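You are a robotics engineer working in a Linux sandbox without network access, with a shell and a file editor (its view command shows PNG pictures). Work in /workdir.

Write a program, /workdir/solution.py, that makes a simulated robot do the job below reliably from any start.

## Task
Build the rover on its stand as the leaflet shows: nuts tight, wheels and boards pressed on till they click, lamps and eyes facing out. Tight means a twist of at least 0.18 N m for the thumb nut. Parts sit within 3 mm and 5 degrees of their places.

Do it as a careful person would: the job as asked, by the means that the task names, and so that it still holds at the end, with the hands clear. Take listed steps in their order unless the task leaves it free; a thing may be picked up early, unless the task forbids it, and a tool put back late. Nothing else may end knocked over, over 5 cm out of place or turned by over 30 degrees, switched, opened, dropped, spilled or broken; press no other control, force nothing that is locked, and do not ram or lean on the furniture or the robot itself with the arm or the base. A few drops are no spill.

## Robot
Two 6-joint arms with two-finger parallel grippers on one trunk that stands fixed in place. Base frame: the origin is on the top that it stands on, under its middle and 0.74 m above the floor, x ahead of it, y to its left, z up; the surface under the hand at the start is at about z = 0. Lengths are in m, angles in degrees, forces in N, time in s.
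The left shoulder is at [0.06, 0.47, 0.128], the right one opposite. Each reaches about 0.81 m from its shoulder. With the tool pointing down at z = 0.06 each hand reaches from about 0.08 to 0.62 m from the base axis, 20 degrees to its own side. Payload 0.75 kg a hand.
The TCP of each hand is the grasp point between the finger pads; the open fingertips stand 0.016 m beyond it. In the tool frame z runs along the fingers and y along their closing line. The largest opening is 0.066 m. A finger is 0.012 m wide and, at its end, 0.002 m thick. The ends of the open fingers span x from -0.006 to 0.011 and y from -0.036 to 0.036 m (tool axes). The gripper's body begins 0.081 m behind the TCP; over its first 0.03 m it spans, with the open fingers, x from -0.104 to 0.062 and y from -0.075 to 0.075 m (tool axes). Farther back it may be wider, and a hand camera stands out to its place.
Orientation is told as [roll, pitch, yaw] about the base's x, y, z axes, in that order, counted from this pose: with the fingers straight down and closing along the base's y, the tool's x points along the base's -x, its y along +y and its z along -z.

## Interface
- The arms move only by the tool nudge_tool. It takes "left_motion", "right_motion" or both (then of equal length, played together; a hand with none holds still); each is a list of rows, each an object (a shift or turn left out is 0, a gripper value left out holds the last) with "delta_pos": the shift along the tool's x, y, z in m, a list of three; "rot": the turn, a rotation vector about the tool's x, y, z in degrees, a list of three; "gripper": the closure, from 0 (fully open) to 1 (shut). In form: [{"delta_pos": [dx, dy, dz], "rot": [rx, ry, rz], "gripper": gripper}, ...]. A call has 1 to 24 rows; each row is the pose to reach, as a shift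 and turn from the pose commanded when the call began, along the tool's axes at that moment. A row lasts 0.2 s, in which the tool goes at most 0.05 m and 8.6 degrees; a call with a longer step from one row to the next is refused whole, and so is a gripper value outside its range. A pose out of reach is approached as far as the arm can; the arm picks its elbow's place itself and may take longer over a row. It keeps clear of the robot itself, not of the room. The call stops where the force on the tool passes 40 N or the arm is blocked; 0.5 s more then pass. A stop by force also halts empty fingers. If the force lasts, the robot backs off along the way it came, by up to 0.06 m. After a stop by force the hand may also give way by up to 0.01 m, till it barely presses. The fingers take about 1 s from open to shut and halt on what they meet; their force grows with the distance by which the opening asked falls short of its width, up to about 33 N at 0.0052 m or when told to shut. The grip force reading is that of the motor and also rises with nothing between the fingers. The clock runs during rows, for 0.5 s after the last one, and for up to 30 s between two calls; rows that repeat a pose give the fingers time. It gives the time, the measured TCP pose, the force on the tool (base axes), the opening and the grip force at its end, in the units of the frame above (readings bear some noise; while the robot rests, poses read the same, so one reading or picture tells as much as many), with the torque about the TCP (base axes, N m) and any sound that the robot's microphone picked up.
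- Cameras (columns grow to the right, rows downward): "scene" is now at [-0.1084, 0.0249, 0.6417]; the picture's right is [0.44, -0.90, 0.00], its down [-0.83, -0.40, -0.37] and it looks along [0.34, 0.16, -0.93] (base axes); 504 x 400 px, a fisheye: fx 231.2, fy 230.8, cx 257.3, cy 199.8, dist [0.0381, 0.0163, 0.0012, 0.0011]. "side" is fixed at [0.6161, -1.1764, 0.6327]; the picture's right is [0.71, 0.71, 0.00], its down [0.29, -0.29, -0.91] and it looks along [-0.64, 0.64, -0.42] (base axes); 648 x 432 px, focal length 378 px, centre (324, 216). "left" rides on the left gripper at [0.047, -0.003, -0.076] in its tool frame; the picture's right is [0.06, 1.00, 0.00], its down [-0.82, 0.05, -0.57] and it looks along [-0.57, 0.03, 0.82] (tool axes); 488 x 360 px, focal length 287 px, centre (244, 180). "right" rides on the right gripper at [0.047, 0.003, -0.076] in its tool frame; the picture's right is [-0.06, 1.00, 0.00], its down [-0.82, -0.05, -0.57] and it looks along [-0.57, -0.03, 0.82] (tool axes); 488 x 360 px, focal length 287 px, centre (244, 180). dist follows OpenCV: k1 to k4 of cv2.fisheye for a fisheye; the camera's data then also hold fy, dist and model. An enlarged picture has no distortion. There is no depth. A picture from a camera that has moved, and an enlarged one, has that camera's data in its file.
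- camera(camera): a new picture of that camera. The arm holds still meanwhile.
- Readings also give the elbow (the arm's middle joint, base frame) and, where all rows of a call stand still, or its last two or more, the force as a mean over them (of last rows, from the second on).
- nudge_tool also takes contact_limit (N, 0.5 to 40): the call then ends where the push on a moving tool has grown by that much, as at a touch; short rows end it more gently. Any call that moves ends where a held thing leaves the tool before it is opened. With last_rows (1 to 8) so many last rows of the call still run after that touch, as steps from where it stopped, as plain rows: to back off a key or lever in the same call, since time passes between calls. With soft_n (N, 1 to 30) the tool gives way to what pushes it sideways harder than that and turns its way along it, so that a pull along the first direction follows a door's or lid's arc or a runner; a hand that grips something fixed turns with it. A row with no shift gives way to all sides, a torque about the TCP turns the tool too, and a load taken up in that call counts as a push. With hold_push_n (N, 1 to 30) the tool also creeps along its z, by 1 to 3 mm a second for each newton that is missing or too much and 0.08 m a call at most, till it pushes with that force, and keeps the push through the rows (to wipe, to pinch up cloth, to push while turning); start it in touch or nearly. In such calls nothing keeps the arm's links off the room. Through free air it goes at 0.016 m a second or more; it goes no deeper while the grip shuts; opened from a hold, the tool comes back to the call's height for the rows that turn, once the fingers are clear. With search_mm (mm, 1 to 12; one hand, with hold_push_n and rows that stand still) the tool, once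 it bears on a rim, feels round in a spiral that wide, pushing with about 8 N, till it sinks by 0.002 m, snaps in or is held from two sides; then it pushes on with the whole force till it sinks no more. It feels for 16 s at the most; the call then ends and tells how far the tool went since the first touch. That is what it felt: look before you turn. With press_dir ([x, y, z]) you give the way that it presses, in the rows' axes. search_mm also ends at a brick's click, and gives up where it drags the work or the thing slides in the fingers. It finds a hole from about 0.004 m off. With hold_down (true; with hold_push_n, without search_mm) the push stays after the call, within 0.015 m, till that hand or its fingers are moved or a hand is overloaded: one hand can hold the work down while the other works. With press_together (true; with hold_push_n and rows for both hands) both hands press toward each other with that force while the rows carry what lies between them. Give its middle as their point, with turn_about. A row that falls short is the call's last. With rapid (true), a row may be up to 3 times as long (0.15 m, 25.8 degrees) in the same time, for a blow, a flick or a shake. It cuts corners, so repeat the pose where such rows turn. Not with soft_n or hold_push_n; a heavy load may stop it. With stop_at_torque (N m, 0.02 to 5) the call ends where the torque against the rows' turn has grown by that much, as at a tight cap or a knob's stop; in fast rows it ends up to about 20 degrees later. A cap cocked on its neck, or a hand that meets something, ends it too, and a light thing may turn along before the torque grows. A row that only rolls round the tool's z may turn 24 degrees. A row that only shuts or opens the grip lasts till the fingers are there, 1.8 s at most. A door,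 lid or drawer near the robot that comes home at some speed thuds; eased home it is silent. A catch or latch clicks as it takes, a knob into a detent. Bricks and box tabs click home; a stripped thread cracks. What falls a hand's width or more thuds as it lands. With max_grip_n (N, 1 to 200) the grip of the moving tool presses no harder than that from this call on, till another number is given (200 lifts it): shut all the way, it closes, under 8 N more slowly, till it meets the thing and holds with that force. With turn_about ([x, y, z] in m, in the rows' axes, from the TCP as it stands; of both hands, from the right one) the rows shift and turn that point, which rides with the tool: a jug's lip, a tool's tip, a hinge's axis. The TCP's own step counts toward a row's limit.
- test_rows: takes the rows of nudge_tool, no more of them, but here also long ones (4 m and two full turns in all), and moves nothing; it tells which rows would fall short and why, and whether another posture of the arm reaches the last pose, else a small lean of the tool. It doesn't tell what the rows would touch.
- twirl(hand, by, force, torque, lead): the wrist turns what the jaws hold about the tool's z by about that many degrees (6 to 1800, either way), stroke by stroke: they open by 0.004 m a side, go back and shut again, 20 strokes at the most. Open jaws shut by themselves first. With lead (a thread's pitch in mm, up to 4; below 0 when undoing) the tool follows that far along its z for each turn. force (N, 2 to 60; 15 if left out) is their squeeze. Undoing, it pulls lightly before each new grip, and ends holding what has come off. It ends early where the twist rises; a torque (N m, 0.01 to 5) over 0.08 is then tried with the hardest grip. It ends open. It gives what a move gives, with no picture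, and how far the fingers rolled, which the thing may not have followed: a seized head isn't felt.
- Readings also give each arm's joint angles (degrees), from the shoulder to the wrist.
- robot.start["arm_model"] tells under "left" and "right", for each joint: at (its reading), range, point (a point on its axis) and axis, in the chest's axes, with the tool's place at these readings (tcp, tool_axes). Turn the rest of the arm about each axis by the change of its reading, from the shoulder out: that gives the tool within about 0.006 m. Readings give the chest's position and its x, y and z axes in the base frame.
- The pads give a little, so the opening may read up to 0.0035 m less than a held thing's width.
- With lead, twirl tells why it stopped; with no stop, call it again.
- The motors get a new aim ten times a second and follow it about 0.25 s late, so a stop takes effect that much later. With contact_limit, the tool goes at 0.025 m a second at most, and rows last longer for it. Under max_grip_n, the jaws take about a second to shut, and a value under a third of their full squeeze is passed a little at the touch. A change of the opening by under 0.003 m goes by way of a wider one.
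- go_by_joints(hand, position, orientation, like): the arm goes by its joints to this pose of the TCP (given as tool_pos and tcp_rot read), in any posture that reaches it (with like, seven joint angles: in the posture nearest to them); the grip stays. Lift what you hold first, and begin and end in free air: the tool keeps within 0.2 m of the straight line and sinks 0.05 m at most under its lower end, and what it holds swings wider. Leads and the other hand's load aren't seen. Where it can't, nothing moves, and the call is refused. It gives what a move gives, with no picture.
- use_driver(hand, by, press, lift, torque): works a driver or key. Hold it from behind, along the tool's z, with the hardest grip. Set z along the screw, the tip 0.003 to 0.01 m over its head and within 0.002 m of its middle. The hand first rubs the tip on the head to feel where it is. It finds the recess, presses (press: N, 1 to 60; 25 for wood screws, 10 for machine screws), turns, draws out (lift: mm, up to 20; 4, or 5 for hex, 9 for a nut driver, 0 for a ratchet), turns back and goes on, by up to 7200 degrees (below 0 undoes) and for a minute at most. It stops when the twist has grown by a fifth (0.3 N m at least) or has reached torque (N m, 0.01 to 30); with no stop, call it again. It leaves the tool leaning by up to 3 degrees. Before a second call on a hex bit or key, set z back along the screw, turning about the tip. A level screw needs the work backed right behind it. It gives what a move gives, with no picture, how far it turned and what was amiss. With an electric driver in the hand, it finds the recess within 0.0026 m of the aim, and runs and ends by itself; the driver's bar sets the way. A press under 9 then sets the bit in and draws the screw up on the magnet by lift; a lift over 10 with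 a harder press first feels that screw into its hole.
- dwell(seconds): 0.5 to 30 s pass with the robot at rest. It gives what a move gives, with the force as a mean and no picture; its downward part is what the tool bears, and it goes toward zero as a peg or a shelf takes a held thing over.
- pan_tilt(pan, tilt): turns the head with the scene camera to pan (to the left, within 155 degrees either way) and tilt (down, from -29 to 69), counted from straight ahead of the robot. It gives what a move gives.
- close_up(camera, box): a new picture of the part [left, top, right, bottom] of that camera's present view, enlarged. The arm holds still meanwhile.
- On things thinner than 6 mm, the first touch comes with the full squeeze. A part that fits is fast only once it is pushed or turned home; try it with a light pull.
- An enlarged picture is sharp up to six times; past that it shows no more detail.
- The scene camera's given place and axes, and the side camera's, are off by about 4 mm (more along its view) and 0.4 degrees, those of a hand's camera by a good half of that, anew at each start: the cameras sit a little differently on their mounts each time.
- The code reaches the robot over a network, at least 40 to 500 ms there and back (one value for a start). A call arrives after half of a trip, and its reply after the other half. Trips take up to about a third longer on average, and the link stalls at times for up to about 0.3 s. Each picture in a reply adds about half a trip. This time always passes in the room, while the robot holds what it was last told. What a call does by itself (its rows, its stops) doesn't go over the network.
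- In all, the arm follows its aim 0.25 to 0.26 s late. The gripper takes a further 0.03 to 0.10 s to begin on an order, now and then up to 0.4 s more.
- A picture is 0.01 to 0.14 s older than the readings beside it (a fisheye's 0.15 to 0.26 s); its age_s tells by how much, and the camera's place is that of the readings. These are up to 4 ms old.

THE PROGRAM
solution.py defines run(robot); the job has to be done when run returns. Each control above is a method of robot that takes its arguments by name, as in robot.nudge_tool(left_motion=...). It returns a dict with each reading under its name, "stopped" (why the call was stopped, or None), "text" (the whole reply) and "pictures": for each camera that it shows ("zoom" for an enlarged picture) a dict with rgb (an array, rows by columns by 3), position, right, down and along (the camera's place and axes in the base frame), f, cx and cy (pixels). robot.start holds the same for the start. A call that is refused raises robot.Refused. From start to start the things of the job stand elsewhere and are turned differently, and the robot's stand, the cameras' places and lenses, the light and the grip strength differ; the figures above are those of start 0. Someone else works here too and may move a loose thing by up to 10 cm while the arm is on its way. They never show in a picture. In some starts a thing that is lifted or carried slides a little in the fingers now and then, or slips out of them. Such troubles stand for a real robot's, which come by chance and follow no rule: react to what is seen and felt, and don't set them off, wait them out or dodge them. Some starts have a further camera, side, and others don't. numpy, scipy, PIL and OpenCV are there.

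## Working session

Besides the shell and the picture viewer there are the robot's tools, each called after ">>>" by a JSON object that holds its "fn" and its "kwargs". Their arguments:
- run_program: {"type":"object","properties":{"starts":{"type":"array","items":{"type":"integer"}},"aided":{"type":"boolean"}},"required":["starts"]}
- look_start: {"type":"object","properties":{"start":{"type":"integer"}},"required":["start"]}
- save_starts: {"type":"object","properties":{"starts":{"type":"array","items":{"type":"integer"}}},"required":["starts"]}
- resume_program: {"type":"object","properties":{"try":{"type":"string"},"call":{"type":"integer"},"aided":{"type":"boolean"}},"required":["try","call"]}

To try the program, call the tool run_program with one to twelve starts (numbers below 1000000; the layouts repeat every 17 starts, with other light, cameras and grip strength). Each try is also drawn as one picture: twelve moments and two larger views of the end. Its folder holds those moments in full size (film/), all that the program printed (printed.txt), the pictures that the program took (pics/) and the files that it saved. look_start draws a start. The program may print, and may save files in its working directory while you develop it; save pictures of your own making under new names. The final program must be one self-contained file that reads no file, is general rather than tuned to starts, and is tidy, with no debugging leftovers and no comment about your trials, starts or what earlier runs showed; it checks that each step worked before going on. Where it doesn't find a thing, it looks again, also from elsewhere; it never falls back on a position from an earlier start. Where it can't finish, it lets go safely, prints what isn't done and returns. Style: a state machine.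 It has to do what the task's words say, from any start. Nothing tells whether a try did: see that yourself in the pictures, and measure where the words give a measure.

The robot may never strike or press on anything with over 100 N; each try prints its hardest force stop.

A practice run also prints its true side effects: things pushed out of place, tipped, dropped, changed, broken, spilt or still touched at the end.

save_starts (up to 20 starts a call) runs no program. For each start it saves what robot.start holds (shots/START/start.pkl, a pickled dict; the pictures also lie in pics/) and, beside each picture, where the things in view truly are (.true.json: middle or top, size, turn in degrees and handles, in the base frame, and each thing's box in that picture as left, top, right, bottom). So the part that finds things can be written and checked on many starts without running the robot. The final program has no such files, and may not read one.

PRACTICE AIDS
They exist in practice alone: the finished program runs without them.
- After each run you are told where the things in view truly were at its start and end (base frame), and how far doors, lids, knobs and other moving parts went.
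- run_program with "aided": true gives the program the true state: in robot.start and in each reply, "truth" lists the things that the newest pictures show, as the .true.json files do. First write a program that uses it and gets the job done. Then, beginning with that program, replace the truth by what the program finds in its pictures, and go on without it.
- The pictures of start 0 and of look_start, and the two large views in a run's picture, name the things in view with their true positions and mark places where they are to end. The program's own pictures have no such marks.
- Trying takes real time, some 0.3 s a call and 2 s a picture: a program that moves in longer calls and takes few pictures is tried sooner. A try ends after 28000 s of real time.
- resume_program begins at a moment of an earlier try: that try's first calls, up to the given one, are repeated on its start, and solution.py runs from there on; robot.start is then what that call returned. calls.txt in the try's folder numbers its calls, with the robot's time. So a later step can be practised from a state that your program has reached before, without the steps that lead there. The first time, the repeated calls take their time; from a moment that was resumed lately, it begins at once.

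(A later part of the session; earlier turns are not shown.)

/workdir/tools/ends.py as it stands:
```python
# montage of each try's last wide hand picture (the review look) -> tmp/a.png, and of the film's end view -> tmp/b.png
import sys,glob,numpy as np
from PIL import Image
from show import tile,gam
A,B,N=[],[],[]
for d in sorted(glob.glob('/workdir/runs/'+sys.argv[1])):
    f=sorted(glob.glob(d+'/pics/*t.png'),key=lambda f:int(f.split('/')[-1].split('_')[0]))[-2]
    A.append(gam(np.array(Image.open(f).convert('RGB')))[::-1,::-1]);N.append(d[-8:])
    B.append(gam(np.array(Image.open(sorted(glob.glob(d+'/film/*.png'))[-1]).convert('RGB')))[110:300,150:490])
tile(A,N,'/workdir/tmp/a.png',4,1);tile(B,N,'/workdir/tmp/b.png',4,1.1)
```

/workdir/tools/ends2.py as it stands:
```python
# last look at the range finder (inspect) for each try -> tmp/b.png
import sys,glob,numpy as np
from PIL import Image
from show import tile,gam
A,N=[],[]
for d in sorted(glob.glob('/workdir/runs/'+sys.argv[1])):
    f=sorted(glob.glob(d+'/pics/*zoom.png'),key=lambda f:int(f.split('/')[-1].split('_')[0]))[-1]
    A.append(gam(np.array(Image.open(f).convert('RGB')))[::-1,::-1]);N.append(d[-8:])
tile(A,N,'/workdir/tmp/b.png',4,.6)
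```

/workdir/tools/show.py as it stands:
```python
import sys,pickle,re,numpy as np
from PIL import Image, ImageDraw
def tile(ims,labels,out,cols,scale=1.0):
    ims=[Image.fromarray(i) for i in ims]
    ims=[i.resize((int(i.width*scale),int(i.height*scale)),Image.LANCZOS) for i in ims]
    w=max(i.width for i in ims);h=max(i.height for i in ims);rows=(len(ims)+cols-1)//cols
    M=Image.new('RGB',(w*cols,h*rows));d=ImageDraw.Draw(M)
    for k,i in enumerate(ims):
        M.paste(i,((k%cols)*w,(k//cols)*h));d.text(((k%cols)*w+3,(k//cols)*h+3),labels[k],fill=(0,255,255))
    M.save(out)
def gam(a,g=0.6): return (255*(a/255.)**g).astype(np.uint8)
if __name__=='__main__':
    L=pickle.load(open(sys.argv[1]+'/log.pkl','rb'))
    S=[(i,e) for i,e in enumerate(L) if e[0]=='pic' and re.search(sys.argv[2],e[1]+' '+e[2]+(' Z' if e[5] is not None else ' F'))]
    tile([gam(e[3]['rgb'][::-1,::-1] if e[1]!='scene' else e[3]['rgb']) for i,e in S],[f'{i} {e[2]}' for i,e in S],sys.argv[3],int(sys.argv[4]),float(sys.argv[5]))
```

>>> {"fn": "run_program", "kwargs": {"starts": [147,148,149,150,151,152,153,154,155,156,157,158]}}

```text
start 147: the program ran to its end; ended at 1238 s after 1294 calls; force stops 0; side effects: none; picture: runs/046_start147/film.png
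truly, at the start (base frame, m): build stand middle [0.161, -0.036, 0.02], turned -72.0 degrees; rover chassis middle [0.191, 0.3, 0.04], turned -87.0 degrees; battery pack middle [0.047, 0.308, 0.019], turned -87.0 degrees; rover deck middle [0.196, 0.197, 0.019], turned -87.0 degrees; range finder middle [0.055, -0.325, 0.018], turned -95.0 degrees; drive motor middle [0.218, -0.288, 0.015], turned -5.0 degrees; deck spacer middle [0.028, 0.229, 0.021], turned -87.0 degrees; light bar middle [0.017, -0.221, 0.013], turned 175.0 degrees; drive motor middle [0.224, -0.226, 0.015], turned -5.0 degrees; deck spacer middle [0.031, 0.177, 0.021], turned -87.0 degrees; light bar middle [0.009, -0.311, 0.013], turned 175.0 degrees; drive wheel middle [0.121, -0.348, 0.034], turned -5.0 degrees; drive wheel middle [0.211, -0.357, 0.034], turned -5.0 degrees; thumb nut middle [0.076, 0.232, 0.011], turned -87.0 degrees; thumb nut middle [0.079, 0.18, 0.011], turned -87.0 degrees; computer module middle [0.137, -0.208, 0.012], turned -95.0 degrees
truly, at the end (base frame, m): build stand middle [0.16, -0.035, 0.02], turned -74.0 degrees; rover chassis middle [0.164, -0.034, 0.049], turned -74.0 degrees; battery pack middle [0.16, -0.035, 0.049], turned -74.0 degrees; rover deck middle [0.154, -0.037, 0.073], turned -74.0 degrees; range finder middle [0.084, -0.057, 0.085], turned -74.0 degrees; drive motor middle [0.159, 0.002, 0.045], turned 16.0 degrees; deck spacer middle [0.109, -0.05, 0.051], turned -73.0 degrees; light bar middle [0.154, -0.012, 0.08], turned 106.0 degrees; drive motor middle [0.179, -0.067, 0.045], turned 16.0 degrees; deck spacer middle [0.213, -0.021, 0.051], turned -74.0 degrees; light bar middle [0.167, -0.059, 0.08], turned -74.0 degrees; drive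 wheel middle [0.134, 0.013, 0.045], turned 16.0 degrees; drive wheel middle [0.164, -0.089, 0.045], turned 16.0 degrees; thumb nut middle [0.109, -0.05, 0.079], turned -103.0 degrees; thumb nut middle [0.212, -0.02, 0.079], turned -75.0 degrees; computer module middle [0.161, -0.035, 0.08], turned -74.0 degrees
Heard at the right wheel: snap.
Heard at the left wheel: snap.
The rear nut is tight at 0.34 N m.
The front nut is tight at 0.30 N m.
Heard at the computer: snap.
Heard at the green board: snap, pop.
Heard at the computer: snap.
Heard at the purple board: snap.
Heard at the blue board: snap.
The rover is built.

start 148: the program ran to its end; ended at 1317 s after 1174 calls; force stops 0; side effects: none; picture: runs/046_start148/film.png
truly, at the start (base frame, m): build stand middle [0.18, 0.004, 0.02], turned -97.0 degrees; rover chassis middle [0.19, 0.304, 0.04], turned -85.0 degrees; battery pack middle [0.046, 0.308, 0.019], turned -85.0 degrees; rover deck middle [0.199, 0.202, 0.019], turned -85.0 degrees; range finder middle [0.082, -0.329, 0.018], turned -93.0 degrees; drive motor middle [0.244, -0.286, 0.015], turned -3.0 degrees; deck spacer middle [0.03, 0.228, 0.021], turned -85.0 degrees; light bar middle [0.041, -0.226, 0.013], turned 177.0 degrees; drive motor middle [0.247, -0.224, 0.015], turned -3.0 degrees; deck spacer middle [0.035, 0.176, 0.021], turned -85.0 degrees; light bar middle [0.035, -0.316, 0.013], turned 177.0 degrees; drive wheel middle [0.149, -0.35, 0.034], turned -3.0 degrees; drive wheel middle [0.239, -0.355, 0.034], turned -3.0 degrees; thumb nut middle [0.078, 0.232, 0.011], turned -85.0 degrees; thumb nut middle [0.083, 0.181, 0.011], turned -85.0 degrees; computer module middle [0.16, -0.209, 0.012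], turned -93.0 degrees
truly, at the end (base frame, m): build stand middle [0.18, 0.004, 0.02], turned -98.0 degrees; rover chassis middle [0.182, 0.004, 0.049], turned -98.0 degrees; battery pack middle [0.179, 0.004, 0.049], turned 82.0 degrees; rover deck middle [0.173, 0.005, 0.073], turned -98.0 degrees; range finder middle [0.101, 0.016, 0.085], turned -98.0 degrees; drive motor middle [0.193, 0.039, 0.045], turned -7.0 degrees; light bar middle [0.182, 0.029, 0.08], turned 82.0 degrees; drive motor middle [0.183, -0.034, 0.045], turned -8.0 degrees; light bar middle [0.175, -0.02, 0.08], turned -98.0 degrees; drive wheel middle [0.174, 0.058, 0.045], turned -7.0 degrees; drive wheel middle [0.16, -0.047, 0.045], turned -8.0 degrees; thumb nut middle [0.126, 0.011, 0.079], turned -133.0 degrees; thumb nut middle [0.233, -0.003, 0.079], turned -129.0 degrees; computer module middle [0.179, 0.005, 0.08], turned -98.0 degrees; driver shield middle [0.179, 0.005, 0.091], turned -98.0 degrees; tilt module middle [0.161, 0.007, 0.099], turned -98.0 degrees
Heard at the right wheel: snap.
Heard at the left wheel: snap.
The rear nut is tight at 0.31 N m.
The front nut is tight at 0.37 N m.
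Heard at the computer: snap.
Heard at the green board: snap.
Heard at the purple board: snap.
Heard at the blue board: snap.
The rover is built.

start 149: the program ran to its end; ended at 1329 s after 1184 calls; force stops 0; side effects: none; picture: runs/046_start149/film.png
truly, at the start (base frame, m): build stand middle [0.177, 0.009, 0.02], turned -83.0 degrees; rover chassis middle [0.162, 0.283, 0.04], turned -86.0 degrees; battery pack middle [0.019, 0.289, 0.019], turned -86.0 degrees; rover deck middle [0.168, 0.18, 0.019], turned -86.0 degrees; range finder middle [0.055, -0.325, 0.018], turned -94.0 degrees; drive motor middle [0.218, -0.285, 0.015], turned -4.0 degrees; deck spacer middle [0.0, 0.21, 0.021], turned -86.0 degrees; light bar middle [0.016, -0.222, 0.013], turned 176.0 degrees; drive motor middle [0.222, -0.223, 0.015], turned -4.0 degrees; deck spacer middle [0.004, 0.158, 0.021], turned -86.0 degrees; light bar middle [0.009, -0.311, 0.013], turned 176.0 degrees; drive wheel middle [0.122, -0.347, 0.034], turned -4.0 degrees; drive wheel middle [0.211, -0.354, 0.034], turned -4.0 degrees; thumb nut middle [0.048, 0.213, 0.011], turned -86.0 degrees; thumb nut middle [0.052, 0.161, 0.011], turned -86.0 degrees; computer module middle [0.135, -0.207, 0.012], turned -94.0 degrees
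truly, at the end (base frame, m): build stand middle [0.177, 0.008, 0.02], turned -83.0 degrees; rover chassis middle [0.18, 0.008, 0.049], turned -83.0 degrees; battery pack middle [0.177, 0.007, 0.049], turned -83.0 degrees; rover deck middle [0.17, 0.008, 0.073], turned -83.0 degrees; range finder middle [0.098, -0.001, 0.085], turned -83.0 degrees; drive motor middle [0.182, 0.045, 0.045], turned 7.0 degrees; deck spacer middle [0.124, 0.002, 0.051], turned -83.0 degrees; light bar middle [0.174, 0.032, 0.08], turned 97.0 degrees; drive motor middle [0.19, -0.027, 0.045], turned 7.0 degrees; deck spacer middle [0.23, 0.015, 0.051], turned -83.0 degrees; light bar middle [0.179, -0.016, 0.08], turned -84.0 degrees; drive wheel middle [0.159, 0.059, 0.045], turned 7.0 degrees; drive wheel middle [0.172, -0.046, 0.045], turned 7.0 degrees; thumb nut middle [0.123, 0.002, 0.079], turned -118.0 degrees; thumb nut middle [0.231, 0.015, 0.079], turned -115.0 degrees; computer module middle [0.177, 0.008, 0.08], turned -83.0 degrees
Heard at the right wheel: snap.
Heard at the left wheel: snap.
The rear nut is tight at 0.31 N m.
The front nut is tight at 0.29 N m.
Heard at the computer: snap.
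Heard at the green board: snap.
Heard at the purple board: snap.
Heard at the blue board: snap.
The rover is built.

start 150: the program ran to its end; ended at 1245 s after 1252 calls; force stops 0; side effects: none; picture: runs/046_start150/film.png
truly, at the start (base frame, m): build stand middle [0.194, -0.044, 0.02], turned -89.0 degrees; rover chassis middle [0.183, 0.27, 0.04], turned -95.0 degrees; battery pack middle [0.042, 0.3, 0.019], turned -95.0 degrees; rover deck middle [0.172, 0.168, 0.019], turned -95.0 degrees; range finder middle [0.068, -0.32, 0.018], turned -85.0 degrees; drive motor middle [0.221, -0.253, 0.015], turned 5.0 degrees; deck spacer middle [0.011, 0.225, 0.021], turned -95.0 degrees; light bar middle [0.012, -0.225, 0.013], turned -175.0 degrees; drive motor middle [0.215, -0.191, 0.015], turned 5.0 degrees; deck spacer middle [0.006, 0.173, 0.021], turned -95.0 degrees; light bar middle [0.02, -0.314, 0.013], turned -175.0 degrees; drive wheel middle [0.137, -0.33, 0.034], turned 5.0 degrees; drive wheel middle [0.227, -0.322, 0.034], turned 5.0 degrees; thumb nut middle [0.059, 0.22, 0.011], turned -95.0 degrees; thumb nut middle [0.054, 0.169, 0.011], turned -95.0 degrees; computer module middle [0.127, -0.19, 0.012], turned -85.0 degrees
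truly, at the end (base frame, m): build stand middle [0.193, -0.043, 0.02], turned -90.0 degrees; rover chassis middle [0.197, -0.043, 0.049], turned -90.0 degrees; battery pack middle [0.194, -0.043, 0.049], turned -91.0 degrees; rover deck middle [0.186, -0.043, 0.073], turned -91.0 degrees; range finder middle [0.114, -0.042, 0.085], turned -91.0 degrees; drive motor middle [0.203, -0.007, 0.045], turned 0.0 degrees; deck spacer middle [0.14, -0.043, 0.051], turned -92.0 degrees; light bar middle [0.193, -0.018, 0.08], turned 89.0 degrees; drive motor middle [0.203, -0.079, 0.045], turned 0.0 degrees; deck spacer middle [0.247, -0.043, 0.051], turned -90.0 degrees; light bar middle [0.193, -0.067, 0.08], turned -91.0 degrees; drive wheel middle [0.182, 0.01, 0.045], turned 0.0 degrees; drive wheel middle [0.181, -0.096, 0.045], turned 0.0 degrees; thumb nut middle [0.14, -0.042, 0.079], turned -167.0 degrees; thumb nut middle [0.248, -0.043, 0.079], turned -133.0 degrees; computer module middle [0.193, -0.043, 0.08], turned -91.0 degrees
Heard at the right wheel: snap.
Heard at the left wheel: snap.
The rear nut is tight at 0.30 N m.
The front nut is tight at 0.30 N m.
Heard at the computer: snap.
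Heard at the green board: snap, pop.
Heard at the computer: snap.
Heard at the purple board: snap.
Heard at the blue board: snap.
The rover is built.

start 151: the program ran to its end; ended at 1227 s after 1162 calls; force stops 0; side effects: none; picture: runs/046_start151/film.png
truly, at the start (base frame, m): build stand middle [0.175, -0.045, 0.02], turned -86.0 degrees; rover chassis middle [0.176, 0.29, 0.04], turned -82.0 degrees; battery pack middle [0.032, 0.287, 0.019], turned -82.0 degrees; rover deck middle [0.189, 0.187, 0.019], turned -82.0 degrees; range finder middle [0.07, -0.308, 0.018], turned -92.0 degrees; drive motor middle [0.23, -0.26, 0.015], turned -2.0 degrees; deck spacer middle [0.019, 0.206, 0.021], turned -82.0 degrees; light bar middle [0.025, -0.207, 0.013], turned 178.0 degrees; drive motor middle [0.231, -0.198, 0.015], turned -2.0 degrees; deck spacer middle [0.026, 0.155, 0.021], turned -82.0 degrees; light bar middle [0.022, -0.297, 0.013], turned 178.0 degrees; drive wheel middle [0.137, -0.327, 0.034], turned -2.0 degrees; drive wheel middle [0.227, -0.33, 0.034], turned -2.0 degrees; thumb nut middle [0.067, 0.213, 0.011], turned -82.0 degrees; thumb nut middle [0.074, 0.161, 0.011], turned -82.0 degrees; computer module middle [0.144, -0.186, 0.012], turned -92.0 degrees
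truly, at the end (base frame, m): build stand middle [0.175, -0.045, 0.02], turned -86.0 degrees; rover chassis middle [0.178, -0.045, 0.049], turned -86.0 degrees; battery pack middle [0.175, -0.045, 0.049], turned -87.0 degrees; rover deck middle [0.168, -0.046, 0.073], turned -87.0 degrees; range finder middle [0.095, -0.05, 0.085], turned -87.0 degrees; drive motor middle [0.182, -0.009, 0.045], turned 4.0 degrees; light bar middle [0.173, -0.021, 0.08], turned 94.0 degrees; drive motor middle [0.186, -0.082, 0.045], turned 4.0 degrees; light bar middle [0.176, -0.07, 0.08], turned -86.0 degrees; drive wheel middle [0.16, 0.007, 0.045], turned 4.0 degrees; drive wheel middle [0.166, -0.1, 0.045], turned 4.0 degrees; thumb nut middle [0.121, -0.049, 0.079], turned -177.0 degrees; thumb nut middle [0.229, -0.042, 0.079], turned -118.0 degrees; computer module middle [0.174, -0.045, 0.08], turned -87.0 degrees; driver shield middle [0.174, -0.045, 0.091], turned -86.0 degrees; tilt module middle [0.156, -0.047, 0.099], turned -86.0 degrees
Setback (approach, left motor): it is not where it was
Heard at the right wheel: snap.
Heard at the left wheel: snap.
The rear nut is tight at 0.31 N m.
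The front nut is tight at 0.30 N m.
Heard at the computer: snap.
Heard at the green board: snap.
Heard at the purple board: snap.
Heard at the blue board: snap.
The rover is built.

start 152: the program ran to its end; ended at 1533 s after 1318 calls; force stops 0; side effects: none; picture: runs/046_start152/film.png
truly, at the start (base frame, m): build stand middle [0.144, -0.021, 0.02], turned -101.0 degrees; rover chassis middle [0.177, 0.288, 0.04], turned -80.0 degrees; battery pack middle [0.033, 0.28, 0.019], turned -80.0 degrees; rover deck middle [0.193, 0.186, 0.019], turned -80.0 degrees; range finder middle [0.061, -0.316, 0.018], turned -97.0 degrees; drive motor middle [0.225, -0.284, 0.015], turned -7.0 degrees; deck spacer middle [0.023, 0.199, 0.021], turned -80.0 degrees; light bar middle [0.026, -0.211, 0.013], turned 173.0 degrees; drive motor middle [0.232, -0.222, 0.015], turned -7.0 degrees; light bar middle [0.015, -0.301, 0.013], turned 173.0 degrees; drive wheel middle [0.126, -0.341, 0.034], turned -7.0 degrees; drive wheel middle [0.215, -0.353, 0.034], turned -7.0 degrees; thumb nut middle [0.07, 0.207, 0.011], turned -80.0 degrees; thumb nut middle [0.079, 0.156, 0.011], turned -80.0 degrees; computer module middle [0.146, -0.202, 0.012], turned -97.0 degrees; driver shield middle [0.138, -0.269, 0.012], turned -97.0 degrees
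truly, at the end (base frame, m): build stand middle [0.144, -0.021, 0.02], turned -102.0 degrees; rover chassis middle [0.147, -0.022, 0.049], turned -101.0 degrees; battery pack middle [0.144, -0.021, 0.049], turned 79.0 degrees; rover deck middle [0.138, -0.019, 0.073], turned -101.0 degrees; range finder middle [0.066, -0.005, 0.085], turned -101.0 degrees; drive motor middle [0.16, 0.012, 0.045], turned -11.0 degrees; light bar middle [0.149, 0.003, 0.08], turned 79.0 degrees; drive motor middle [0.146, -0.059, 0.045], turned -11.0 degrees; light bar middle [0.139, -0.045, 0.08], turned -101.0 degrees; drive wheel middle [0.143, 0.033, 0.045], turned -11.0 degrees; drive wheel middle [0.123, -0.071, 0.045], turned -11.0 degrees; thumb nut middle [0.091, -0.011, 0.079], turned 164.0 degrees; thumb nut middle [0.197, -0.032, 0.079], turned -133.0 degrees; computer module middle [0.144, -0.021, 0.08], turned -101.0 degrees; driver shield middle [0.144, -0.021, 0.091], turned -101.0 degrees; tilt module middle [0.126, -0.017, 0.099], turned -101.0 degrees
Heard at the right wheel: snap.
Heard at the left wheel: snap.
The rear nut is tight at 0.30 N m.
The front nut is tight at 0.33 N m.
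Heard at the computer: snap.
Heard at the green board: snap.
Heard at the purple board: snap, pop, pop.
Heard at the computer: snap.
Heard at the green board: snap, pop.
Heard at the computer: snap.
Heard at the blue board: snap.
The rover is built.

start 153: the program ran to its end; ended at 1493 s after 1301 calls; force stops 0; side effects: none; picture: runs/046_start153/film.png
truly, at the start (base frame, m): build stand middle [0.198, -0.036, 0.02], turned -124.0 degrees; rover chassis middle [0.183, 0.283, 0.04], turned -98.0 degrees; battery pack middle [0.044, 0.32, 0.019], turned -98.0 degrees; rover deck middle [0.167, 0.181, 0.019], turned -98.0 degrees; range finder middle [0.074, -0.323, 0.018], turned -92.0 degrees; drive motor middle [0.234, -0.275, 0.015], turned -2.0 degrees; deck spacer middle [0.009, 0.246, 0.021], turned -98.0 degrees; light bar middle [0.03, -0.221, 0.013], turned 178.0 degrees; drive motor middle [0.236, -0.213, 0.015], turned -2.0 degrees; deck spacer middle [0.002, 0.195, 0.021], turned -98.0 degrees; light bar middle [0.027, -0.311, 0.013], turned 178.0 degrees; drive wheel middle [0.141, -0.341, 0.034], turned -2.0 degrees; drive wheel middle [0.231, -0.345, 0.034], turned -2.0 degrees; thumb nut middle [0.057, 0.239, 0.011], turned -98.0 degrees; thumb nut middle [0.049, 0.188, 0.011], turned -98.0 degrees; computer module middle [0.148, -0.201, 0.012], turned -92.0 degrees
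truly, at the end (base frame, m): build stand middle [0.198, -0.036, 0.02], turned -125.0 degrees; rover chassis middle [0.201, -0.039, 0.049], turned -125.0 degrees; battery pack middle [0.198, -0.038, 0.049], turned 55.0 degrees; rover deck middle [0.193, -0.033, 0.073], turned -125.0 degrees; range finder middle [0.134, 0.009, 0.085], turned -125.0 degrees; drive motor middle [0.227, -0.013, 0.045], turned -35.0 degrees; light bar middle [0.212, -0.017, 0.08], turned 55.0 degrees; drive motor middle [0.185, -0.072, 0.045], turned -35.0 degrees; light bar middle [0.184, -0.056, 0.08], turned -125.0 degrees; drive wheel middle [0.219, 0.013, 0.045], turned -35.0 degrees; drive wheel middle [0.158, -0.074, 0.045], turned -35.0 degrees; thumb nut middle [0.154, -0.006, 0.079], turned -161.0 degrees; thumb nut middle [0.243, -0.068, 0.079], turned -174.0 degrees; computer module middle [0.198, -0.037, 0.08], turned -125.0 degrees; driver shield middle [0.198, -0.037, 0.091], turned -125.0 degrees; tilt module middle [0.184, -0.026, 0.099], turned -125.0 degrees
Heard at the right wheel: snap.
Heard at the left wheel: snap.
Setback (screw, rear nut): it is not on its post
The rear nut is tight at 0.34 N m.
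The front nut is tight at 0.32 N m.
Heard at the computer: snap.
Heard at the green board: snap.
Heard at the purple board: snap.
Heard at the blue board: snap.
The rover is built.

start 154: the program ran to its end; ended at 1739 s after 1385 calls; force stops 0; side effects: none; picture: runs/046_start154/film.png
truly, at the start (base frame, m): build stand middle [0.176, -0.01, 0.02], turned -86.0 degrees; rover chassis middle [0.186, 0.279, 0.04], turned -99.0 degrees; battery pack middle [0.047, 0.317, 0.019], turned -99.0 degrees; rover deck middle [0.168, 0.177, 0.019], turned -99.0 degrees; range finder middle [0.077, -0.324, 0.018], turned -81.0 degrees; drive motor middle [0.226, -0.247, 0.015], turned 9.0 degrees; deck spacer middle [0.011, 0.244, 0.021], turned -99.0 degrees; light bar middle [0.015, -0.232, 0.013], turned -171.0 degrees; drive motor middle [0.216, -0.186, 0.015], turned 9.0 degrees; deck spacer middle [0.003, 0.192, 0.021], turned -99.0 degrees; light bar middle [0.029, -0.321, 0.013], turned -171.0 degrees; drive wheel middle [0.147, -0.33, 0.034], turned 9.0 degrees; drive wheel middle [0.236, -0.316, 0.034], turned 9.0 degrees; thumb nut middle [0.059, 0.236, 0.011], turned -99.0 degrees; thumb nut middle [0.051, 0.185, 0.011], turned -99.0 degrees; computer module middle [0.128, -0.19, 0.012], turned -81.0 degrees
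truly, at the end (base frame, m): build stand middle [0.176, -0.009, 0.02], turned -87.0 degrees; rover chassis middle [0.18, -0.009, 0.049], turned -87.0 degrees; battery pack middle [0.177, -0.009, 0.049], turned -87.0 degrees; rover deck middle [0.17, -0.009, 0.073], turned -87.0 degrees; range finder middle [0.097, -0.014, 0.085], turned -87.0 degrees; drive motor middle [0.183, 0.028, 0.045], turned 3.0 degrees; light bar middle [0.175, 0.016, 0.08], turned 93.0 degrees; drive motor middle [0.188, -0.045, 0.045], turned 3.0 degrees; light bar middle [0.178, -0.033, 0.08], turned -87.0 degrees; drive wheel middle [0.162, 0.043, 0.045], turned 3.0 degrees; drive wheel middle [0.168, -0.063, 0.045], turned 3.0 degrees; thumb nut middle [0.123, -0.012, 0.079], turned -114.0 degrees; thumb nut middle [0.231, -0.006, 0.079], turned -118.0 degrees; computer module middle [0.177, -0.009, 0.08], turned -87.0 degrees; driver shield middle [0.177, -0.009, 0.091], turned -87.0 degrees; tilt module middle [0.159, -0.01, 0.099], turned -86.0 degrees
Heard at the right wheel: snap.
Heard at the left wheel: snap.
The rear nut is tight at 0.31 N m.
The front nut is tight at 0.30 N m.
Heard at the computer: snap.
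Heard at the green board: snap, pop.
Heard at the computer: snap.
Heard at the purple board: snap, pop, pop, snap.
Heard at the green board: snap, pop.
Heard at the computer: snap, pop.
A latch popped and was not heard to close again.
Heard at the blue board: snap.
The rover is built.

start 155: the program ran to its end; ended at 1476 s after 1092 calls; force stops 0; side effects: none; picture: runs/046_start155/film.png
truly, at the start (base frame, m): build stand middle [0.192, 0.02, 0.02], turned -79.0 degrees; rover chassis middle [0.194, 0.277, 0.04], turned -86.0 degrees; battery pack middle [0.05, 0.285, 0.019], turned -86.0 degrees; rover deck middle [0.199, 0.174, 0.019], turned -86.0 degrees; range finder middle [0.075, -0.316, 0.018], turned -93.0 degrees; drive motor middle [0.235, -0.271, 0.015], turned -3.0 degrees; deck spacer middle [0.031, 0.205, 0.021], turned -86.0 degrees; light bar middle [0.032, -0.214, 0.013], turned 177.0 degrees; drive motor middle [0.238, -0.209, 0.015], turned -3.0 degrees; deck spacer middle [0.034, 0.153, 0.021], turned -86.0 degrees; light bar middle [0.028, -0.304, 0.013], turned 177.0 degrees; drive wheel middle [0.142, -0.336, 0.034], turned -3.0 degrees; drive wheel middle [0.232, -0.34, 0.034], turned -3.0 degrees; thumb nut middle [0.079, 0.209, 0.011], turned -86.0 degrees; thumb nut middle [0.082, 0.157, 0.011], turned -86.0 degrees; computer module middle [0.151, -0.195, 0.012], turned -93.0 degrees
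truly, at the end (base frame, m): build stand middle [0.192, 0.02, 0.02], turned -79.0 degrees; rover chassis middle [0.195, 0.021, 0.049], turned -79.0 degrees; battery pack middle [0.192, 0.02, 0.049], turned -79.0 degrees; rover deck middle [0.185, 0.019, 0.073], turned -79.0 degrees; range finder middle [0.113, 0.006, 0.085], turned -80.0 degrees; drive motor middle [0.194, 0.057, 0.045], turned 11.0 degrees; deck spacer middle [0.139, 0.01, 0.051], turned -79.0 degrees; light bar middle [0.187, 0.044, 0.08], turned 101.0 degrees; drive motor middle [0.208, -0.014, 0.045], turned 11.0 degrees; deck spacer middle [0.245, 0.03, 0.051], turned -79.0 degrees; light bar middle [0.196, -0.003, 0.08], turned -80.0 degrees; drive wheel middle [0.17, 0.07, 0.045], turned 11.0 degrees; drive wheel middle [0.191, -0.035, 0.045], turned 11.0 degrees; thumb nut middle [0.139, 0.01, 0.079], turned -110.0 degrees; thumb nut middle [0.245, 0.03, 0.079], turned -111.0 degrees; computer module middle [0.191, 0.021, 0.08], turned -80.0 degrees
Heard at the right wheel: snap.
Heard at the left wheel: snap.
The rear nut is tight at 0.32 N m.
The front nut is tight at 0.32 N m.
Heard at the computer: snap.
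Heard at the green board: snap.
Heard at the purple board: snap.
Heard at the blue board: snap.
The rover is built.

start 156: the program ran to its end; ended at 1780 s after 1316 calls; force stops 0; side effects: none; picture: runs/046_start156/film.png
truly, at the start (base frame, m): build stand middle [0.153, -0.048, 0.02], turned -97.0 degrees; rover chassis middle [0.193, 0.281, 0.04], turned -91.0 degrees; battery pack middle [0.051, 0.301, 0.019], turned -91.0 degrees; rover deck middle [0.19, 0.179, 0.019], turned -91.0 degrees; range finder middle [0.061, -0.33, 0.018], turned -93.0 degrees; drive motor middle [0.222, -0.286, 0.015], turned -3.0 degrees; deck spacer middle [0.025, 0.224, 0.021], turned -91.0 degrees; light bar middle [0.02, -0.227, 0.013], turned 177.0 degrees; drive motor middle [0.226, -0.225, 0.015], turned -3.0 degrees; deck spacer middle [0.024, 0.172, 0.021], turned -91.0 degrees; light bar middle [0.014, -0.317, 0.013], turned 177.0 degrees; drive wheel middle [0.128, -0.35, 0.034], turned -3.0 degrees; drive wheel middle [0.218, -0.356, 0.034], turned -3.0 degrees; thumb nut middle [0.073, 0.223, 0.011], turned -91.0 degrees; thumb nut middle [0.072, 0.171, 0.011], turned -91.0 degrees; computer module middle [0.139, -0.21, 0.012], turned -93.0 degrees
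truly, at the end (base frame, m): build stand middle [0.131, 0.007, 0.02], turned -97.0 degrees; rover chassis middle [0.134, 0.006, 0.049], turned -98.0 degrees; battery pack middle [0.131, 0.006, 0.049], turned 82.0 degrees; rover deck middle [0.124, 0.008, 0.073], turned -98.0 degrees; range finder middle [0.052, 0.018, 0.085], turned -98.0 degrees; drive motor middle [0.145, 0.041, 0.045], turned -8.0 degrees; deck spacer middle [0.078, 0.014, 0.051], turned -98.0 degrees; light bar middle [0.134, 0.032, 0.08], turned 82.0 degrees; drive motor middle [0.135, -0.03, 0.045], turned -8.0 degrees; deck spacer middle [0.184, -0.001, 0.051], turned -97.0 degrees; light bar middle [0.128, -0.017, 0.08], turned -98.0 degrees; drive wheel middle [0.127, 0.061, 0.045], turned -8.0 degrees; drive wheel middle [0.112, -0.044, 0.045], turned -8.0 degrees; thumb nut middle [0.078, 0.014, 0.079], turned -129.0 degrees; thumb nut middle [0.185, -0.001, 0.079], turned -126.0 degrees; computer module middle [0.131, 0.007, 0.08], turned -98.0 degrees
Setback (acquaint, chassis): the hand does not see what it should
Heard at the right wheel: snap.
Setback (insert, left wheel): the hand does not see what it should
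Heard at the left wheel: snap.
The rear nut is tight at 0.30 N m.
The front nut is tight at 0.36 N m.
Heard at the computer: snap.
Heard at the green board: snap.
Heard at the purple board: snap.
Heard at the blue board: snap.
The rover is built.

start 157: the program ran to its end; ended at 1380 s after 1267 calls; force stops 0; side effects: none; picture: runs/046_start157/film.png
truly, at the start (base frame, m): build stand middle [0.157, -0.038, 0.02], turned -59.0 degrees; rover chassis middle [0.168, 0.292, 0.04], turned -85.0 degrees; battery pack middle [0.024, 0.296, 0.019], turned -85.0 degrees; rover deck middle [0.176, 0.19, 0.019], turned -85.0 degrees; range finder middle [0.068, -0.327, 0.018], turned -84.0 degrees; drive motor middle [0.221, -0.26, 0.015], turned 6.0 degrees; deck spacer middle [0.007, 0.216, 0.021], turned -85.0 degrees; light bar middle [0.012, -0.232, 0.013], turned -174.0 degrees; drive motor middle [0.215, -0.198, 0.015], turned 6.0 degrees; deck spacer middle [0.012, 0.164, 0.021], turned -85.0 degrees; light bar middle [0.02, -0.322, 0.013], turned -174.0 degrees; drive wheel middle [0.137, -0.337, 0.034], turned 6.0 degrees; drive wheel middle [0.227, -0.329, 0.034], turned 5.0 degrees; thumb nut middle [0.055, 0.221, 0.011], turned -85.0 degrees; thumb nut middle [0.06, 0.169, 0.011], turned -85.0 degrees; computer module middle [0.127, -0.197, 0.012], turned -84.0 degrees
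truly, at the end (base frame, m): build stand middle [0.156, -0.036, 0.02], turned -61.0 degrees; rover chassis middle [0.159, -0.035, 0.049], turned -61.0 degrees; battery pack middle [0.156, -0.036, 0.049], turned -61.0 degrees; rover deck middle [0.15, -0.039, 0.073], turned -61.0 degrees; range finder middle [0.086, -0.074, 0.085], turned -61.0 degrees; drive motor middle [0.147, 0.0, 0.045], turned 29.0 degrees; light bar middle [0.143, -0.014, 0.08], turned 119.0 degrees; drive motor middle [0.182, -0.063, 0.045], turned 30.0 degrees; light bar middle [0.167, -0.057, 0.08], turned -62.0 degrees; drive wheel middle [0.12, 0.005, 0.045], turned 29.0 degrees; drive wheel middle [0.172, -0.088, 0.045], turned 30.0 degrees; thumb nut middle [0.109, -0.062, 0.079], turned -96.0 degrees; thumb nut middle [0.203, -0.01, 0.079], turned -93.0 degrees; computer module middle [0.156, -0.036, 0.08], turned -61.0 degrees; driver shield middle [0.156, -0.036, 0.091], turned -62.0 degrees; tilt module middle [0.14, -0.044, 0.099], turned -61.0 degrees
Heard at the right wheel: snap.
Heard at the left wheel: snap.
The rear nut is tight at 0.31 N m.
The front nut is tight at 0.35 N m.
Heard at the computer: snap.
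Heard at the green board: snap.
Heard at the purple board: snap.
Heard at the blue board: snap.
The rover is built.

start 158: the program ran to its end; ended at 1686 s after 1251 calls; force stops 0; side effects: none; picture: runs/046_start158/film.png
truly, at the start (base frame, m): build stand middle [0.199, 0.023, 0.02], turned -101.0 degrees; rover chassis middle [0.168, 0.283, 0.04], turned -91.0 degrees; battery pack middle [0.025, 0.304, 0.019], turned -91.0 degrees; rover deck middle [0.164, 0.18, 0.019], turned -91.0 degrees; range finder middle [0.078, -0.324, 0.018], turned -89.0 degrees; drive motor middle [0.235, -0.268, 0.015], turned 1.0 degrees; deck spacer middle [-0.001, 0.226, 0.021], turned -91.0 degrees; light bar middle [0.028, -0.225, 0.013], turned -179.0 degrees; drive motor middle [0.234, -0.206, 0.015], turned 1.0 degrees; deck spacer middle [-0.002, 0.174, 0.021], turned -91.0 degrees; light bar middle [0.03, -0.315, 0.013], turned -179.0 degrees; drive wheel middle [0.146, -0.339, 0.034], turned 1.0 degrees; drive wheel middle [0.236, -0.338, 0.034], turned 1.0 degrees; thumb nut middle [0.047, 0.225, 0.011], turned -91.0 degrees; thumb nut middle [0.046, 0.173, 0.011], turned -91.0 degrees; computer module middle [0.145, -0.198, 0.012], turned -89.0 degrees
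truly, at the end (base frame, m): build stand middle [0.198, 0.022, 0.02], turned -100.0 degrees; rover chassis middle [0.202, 0.022, 0.049], turned -100.0 degrees; battery pack middle [0.199, 0.022, 0.049], turned -100.0 degrees; rover deck middle [0.192, 0.024, 0.073], turned -100.0 degrees; range finder middle [0.121, 0.037, 0.085], turned -100.0 degrees; drive motor middle [0.214, 0.056, 0.045], turned -10.0 degrees; deck spacer middle [0.146, 0.032, 0.051], turned -100.0 degrees; light bar middle [0.203, 0.046, 0.08], turned 80.0 degrees; drive motor middle [0.201, -0.015, 0.045], turned -10.0 degrees; deck spacer middle [0.251, 0.013, 0.051], turned -127.0 degrees; light bar middle [0.194, -0.001, 0.08], turned -100.0 degrees; drive wheel middle [0.196, 0.077, 0.045], turned -10.0 degrees; drive wheel middle [0.178, -0.028, 0.045], turned -10.0 degrees; thumb nut middle [0.146, 0.032, 0.079], turned -132.0 degrees; thumb nut middle [0.252, 0.013, 0.079], turned -132.0 degrees; computer module middle [0.199, 0.023, 0.08], turned -101.0 degrees
Heard at the right wheel: snap.
Heard at the left wheel: snap.
The rear nut is tight at 0.36 N m.
The front nut is tight at 0.30 N m.
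Heard at the computer: snap.
Heard at the green board: snap.
Heard at the purple board: snap.
Heard at the blue board: snap.
The rover is built.
```

```bash
cd /workdir; cd tools; python3 ends.py '046_start*'; python3 ends2.py '046_start*'; ls ../tmp | head
```

```text
O.pkl
a.png
b.png
e.py
e1.py
e2.py
e3.py
f1.py
f2.py
f3.py
```

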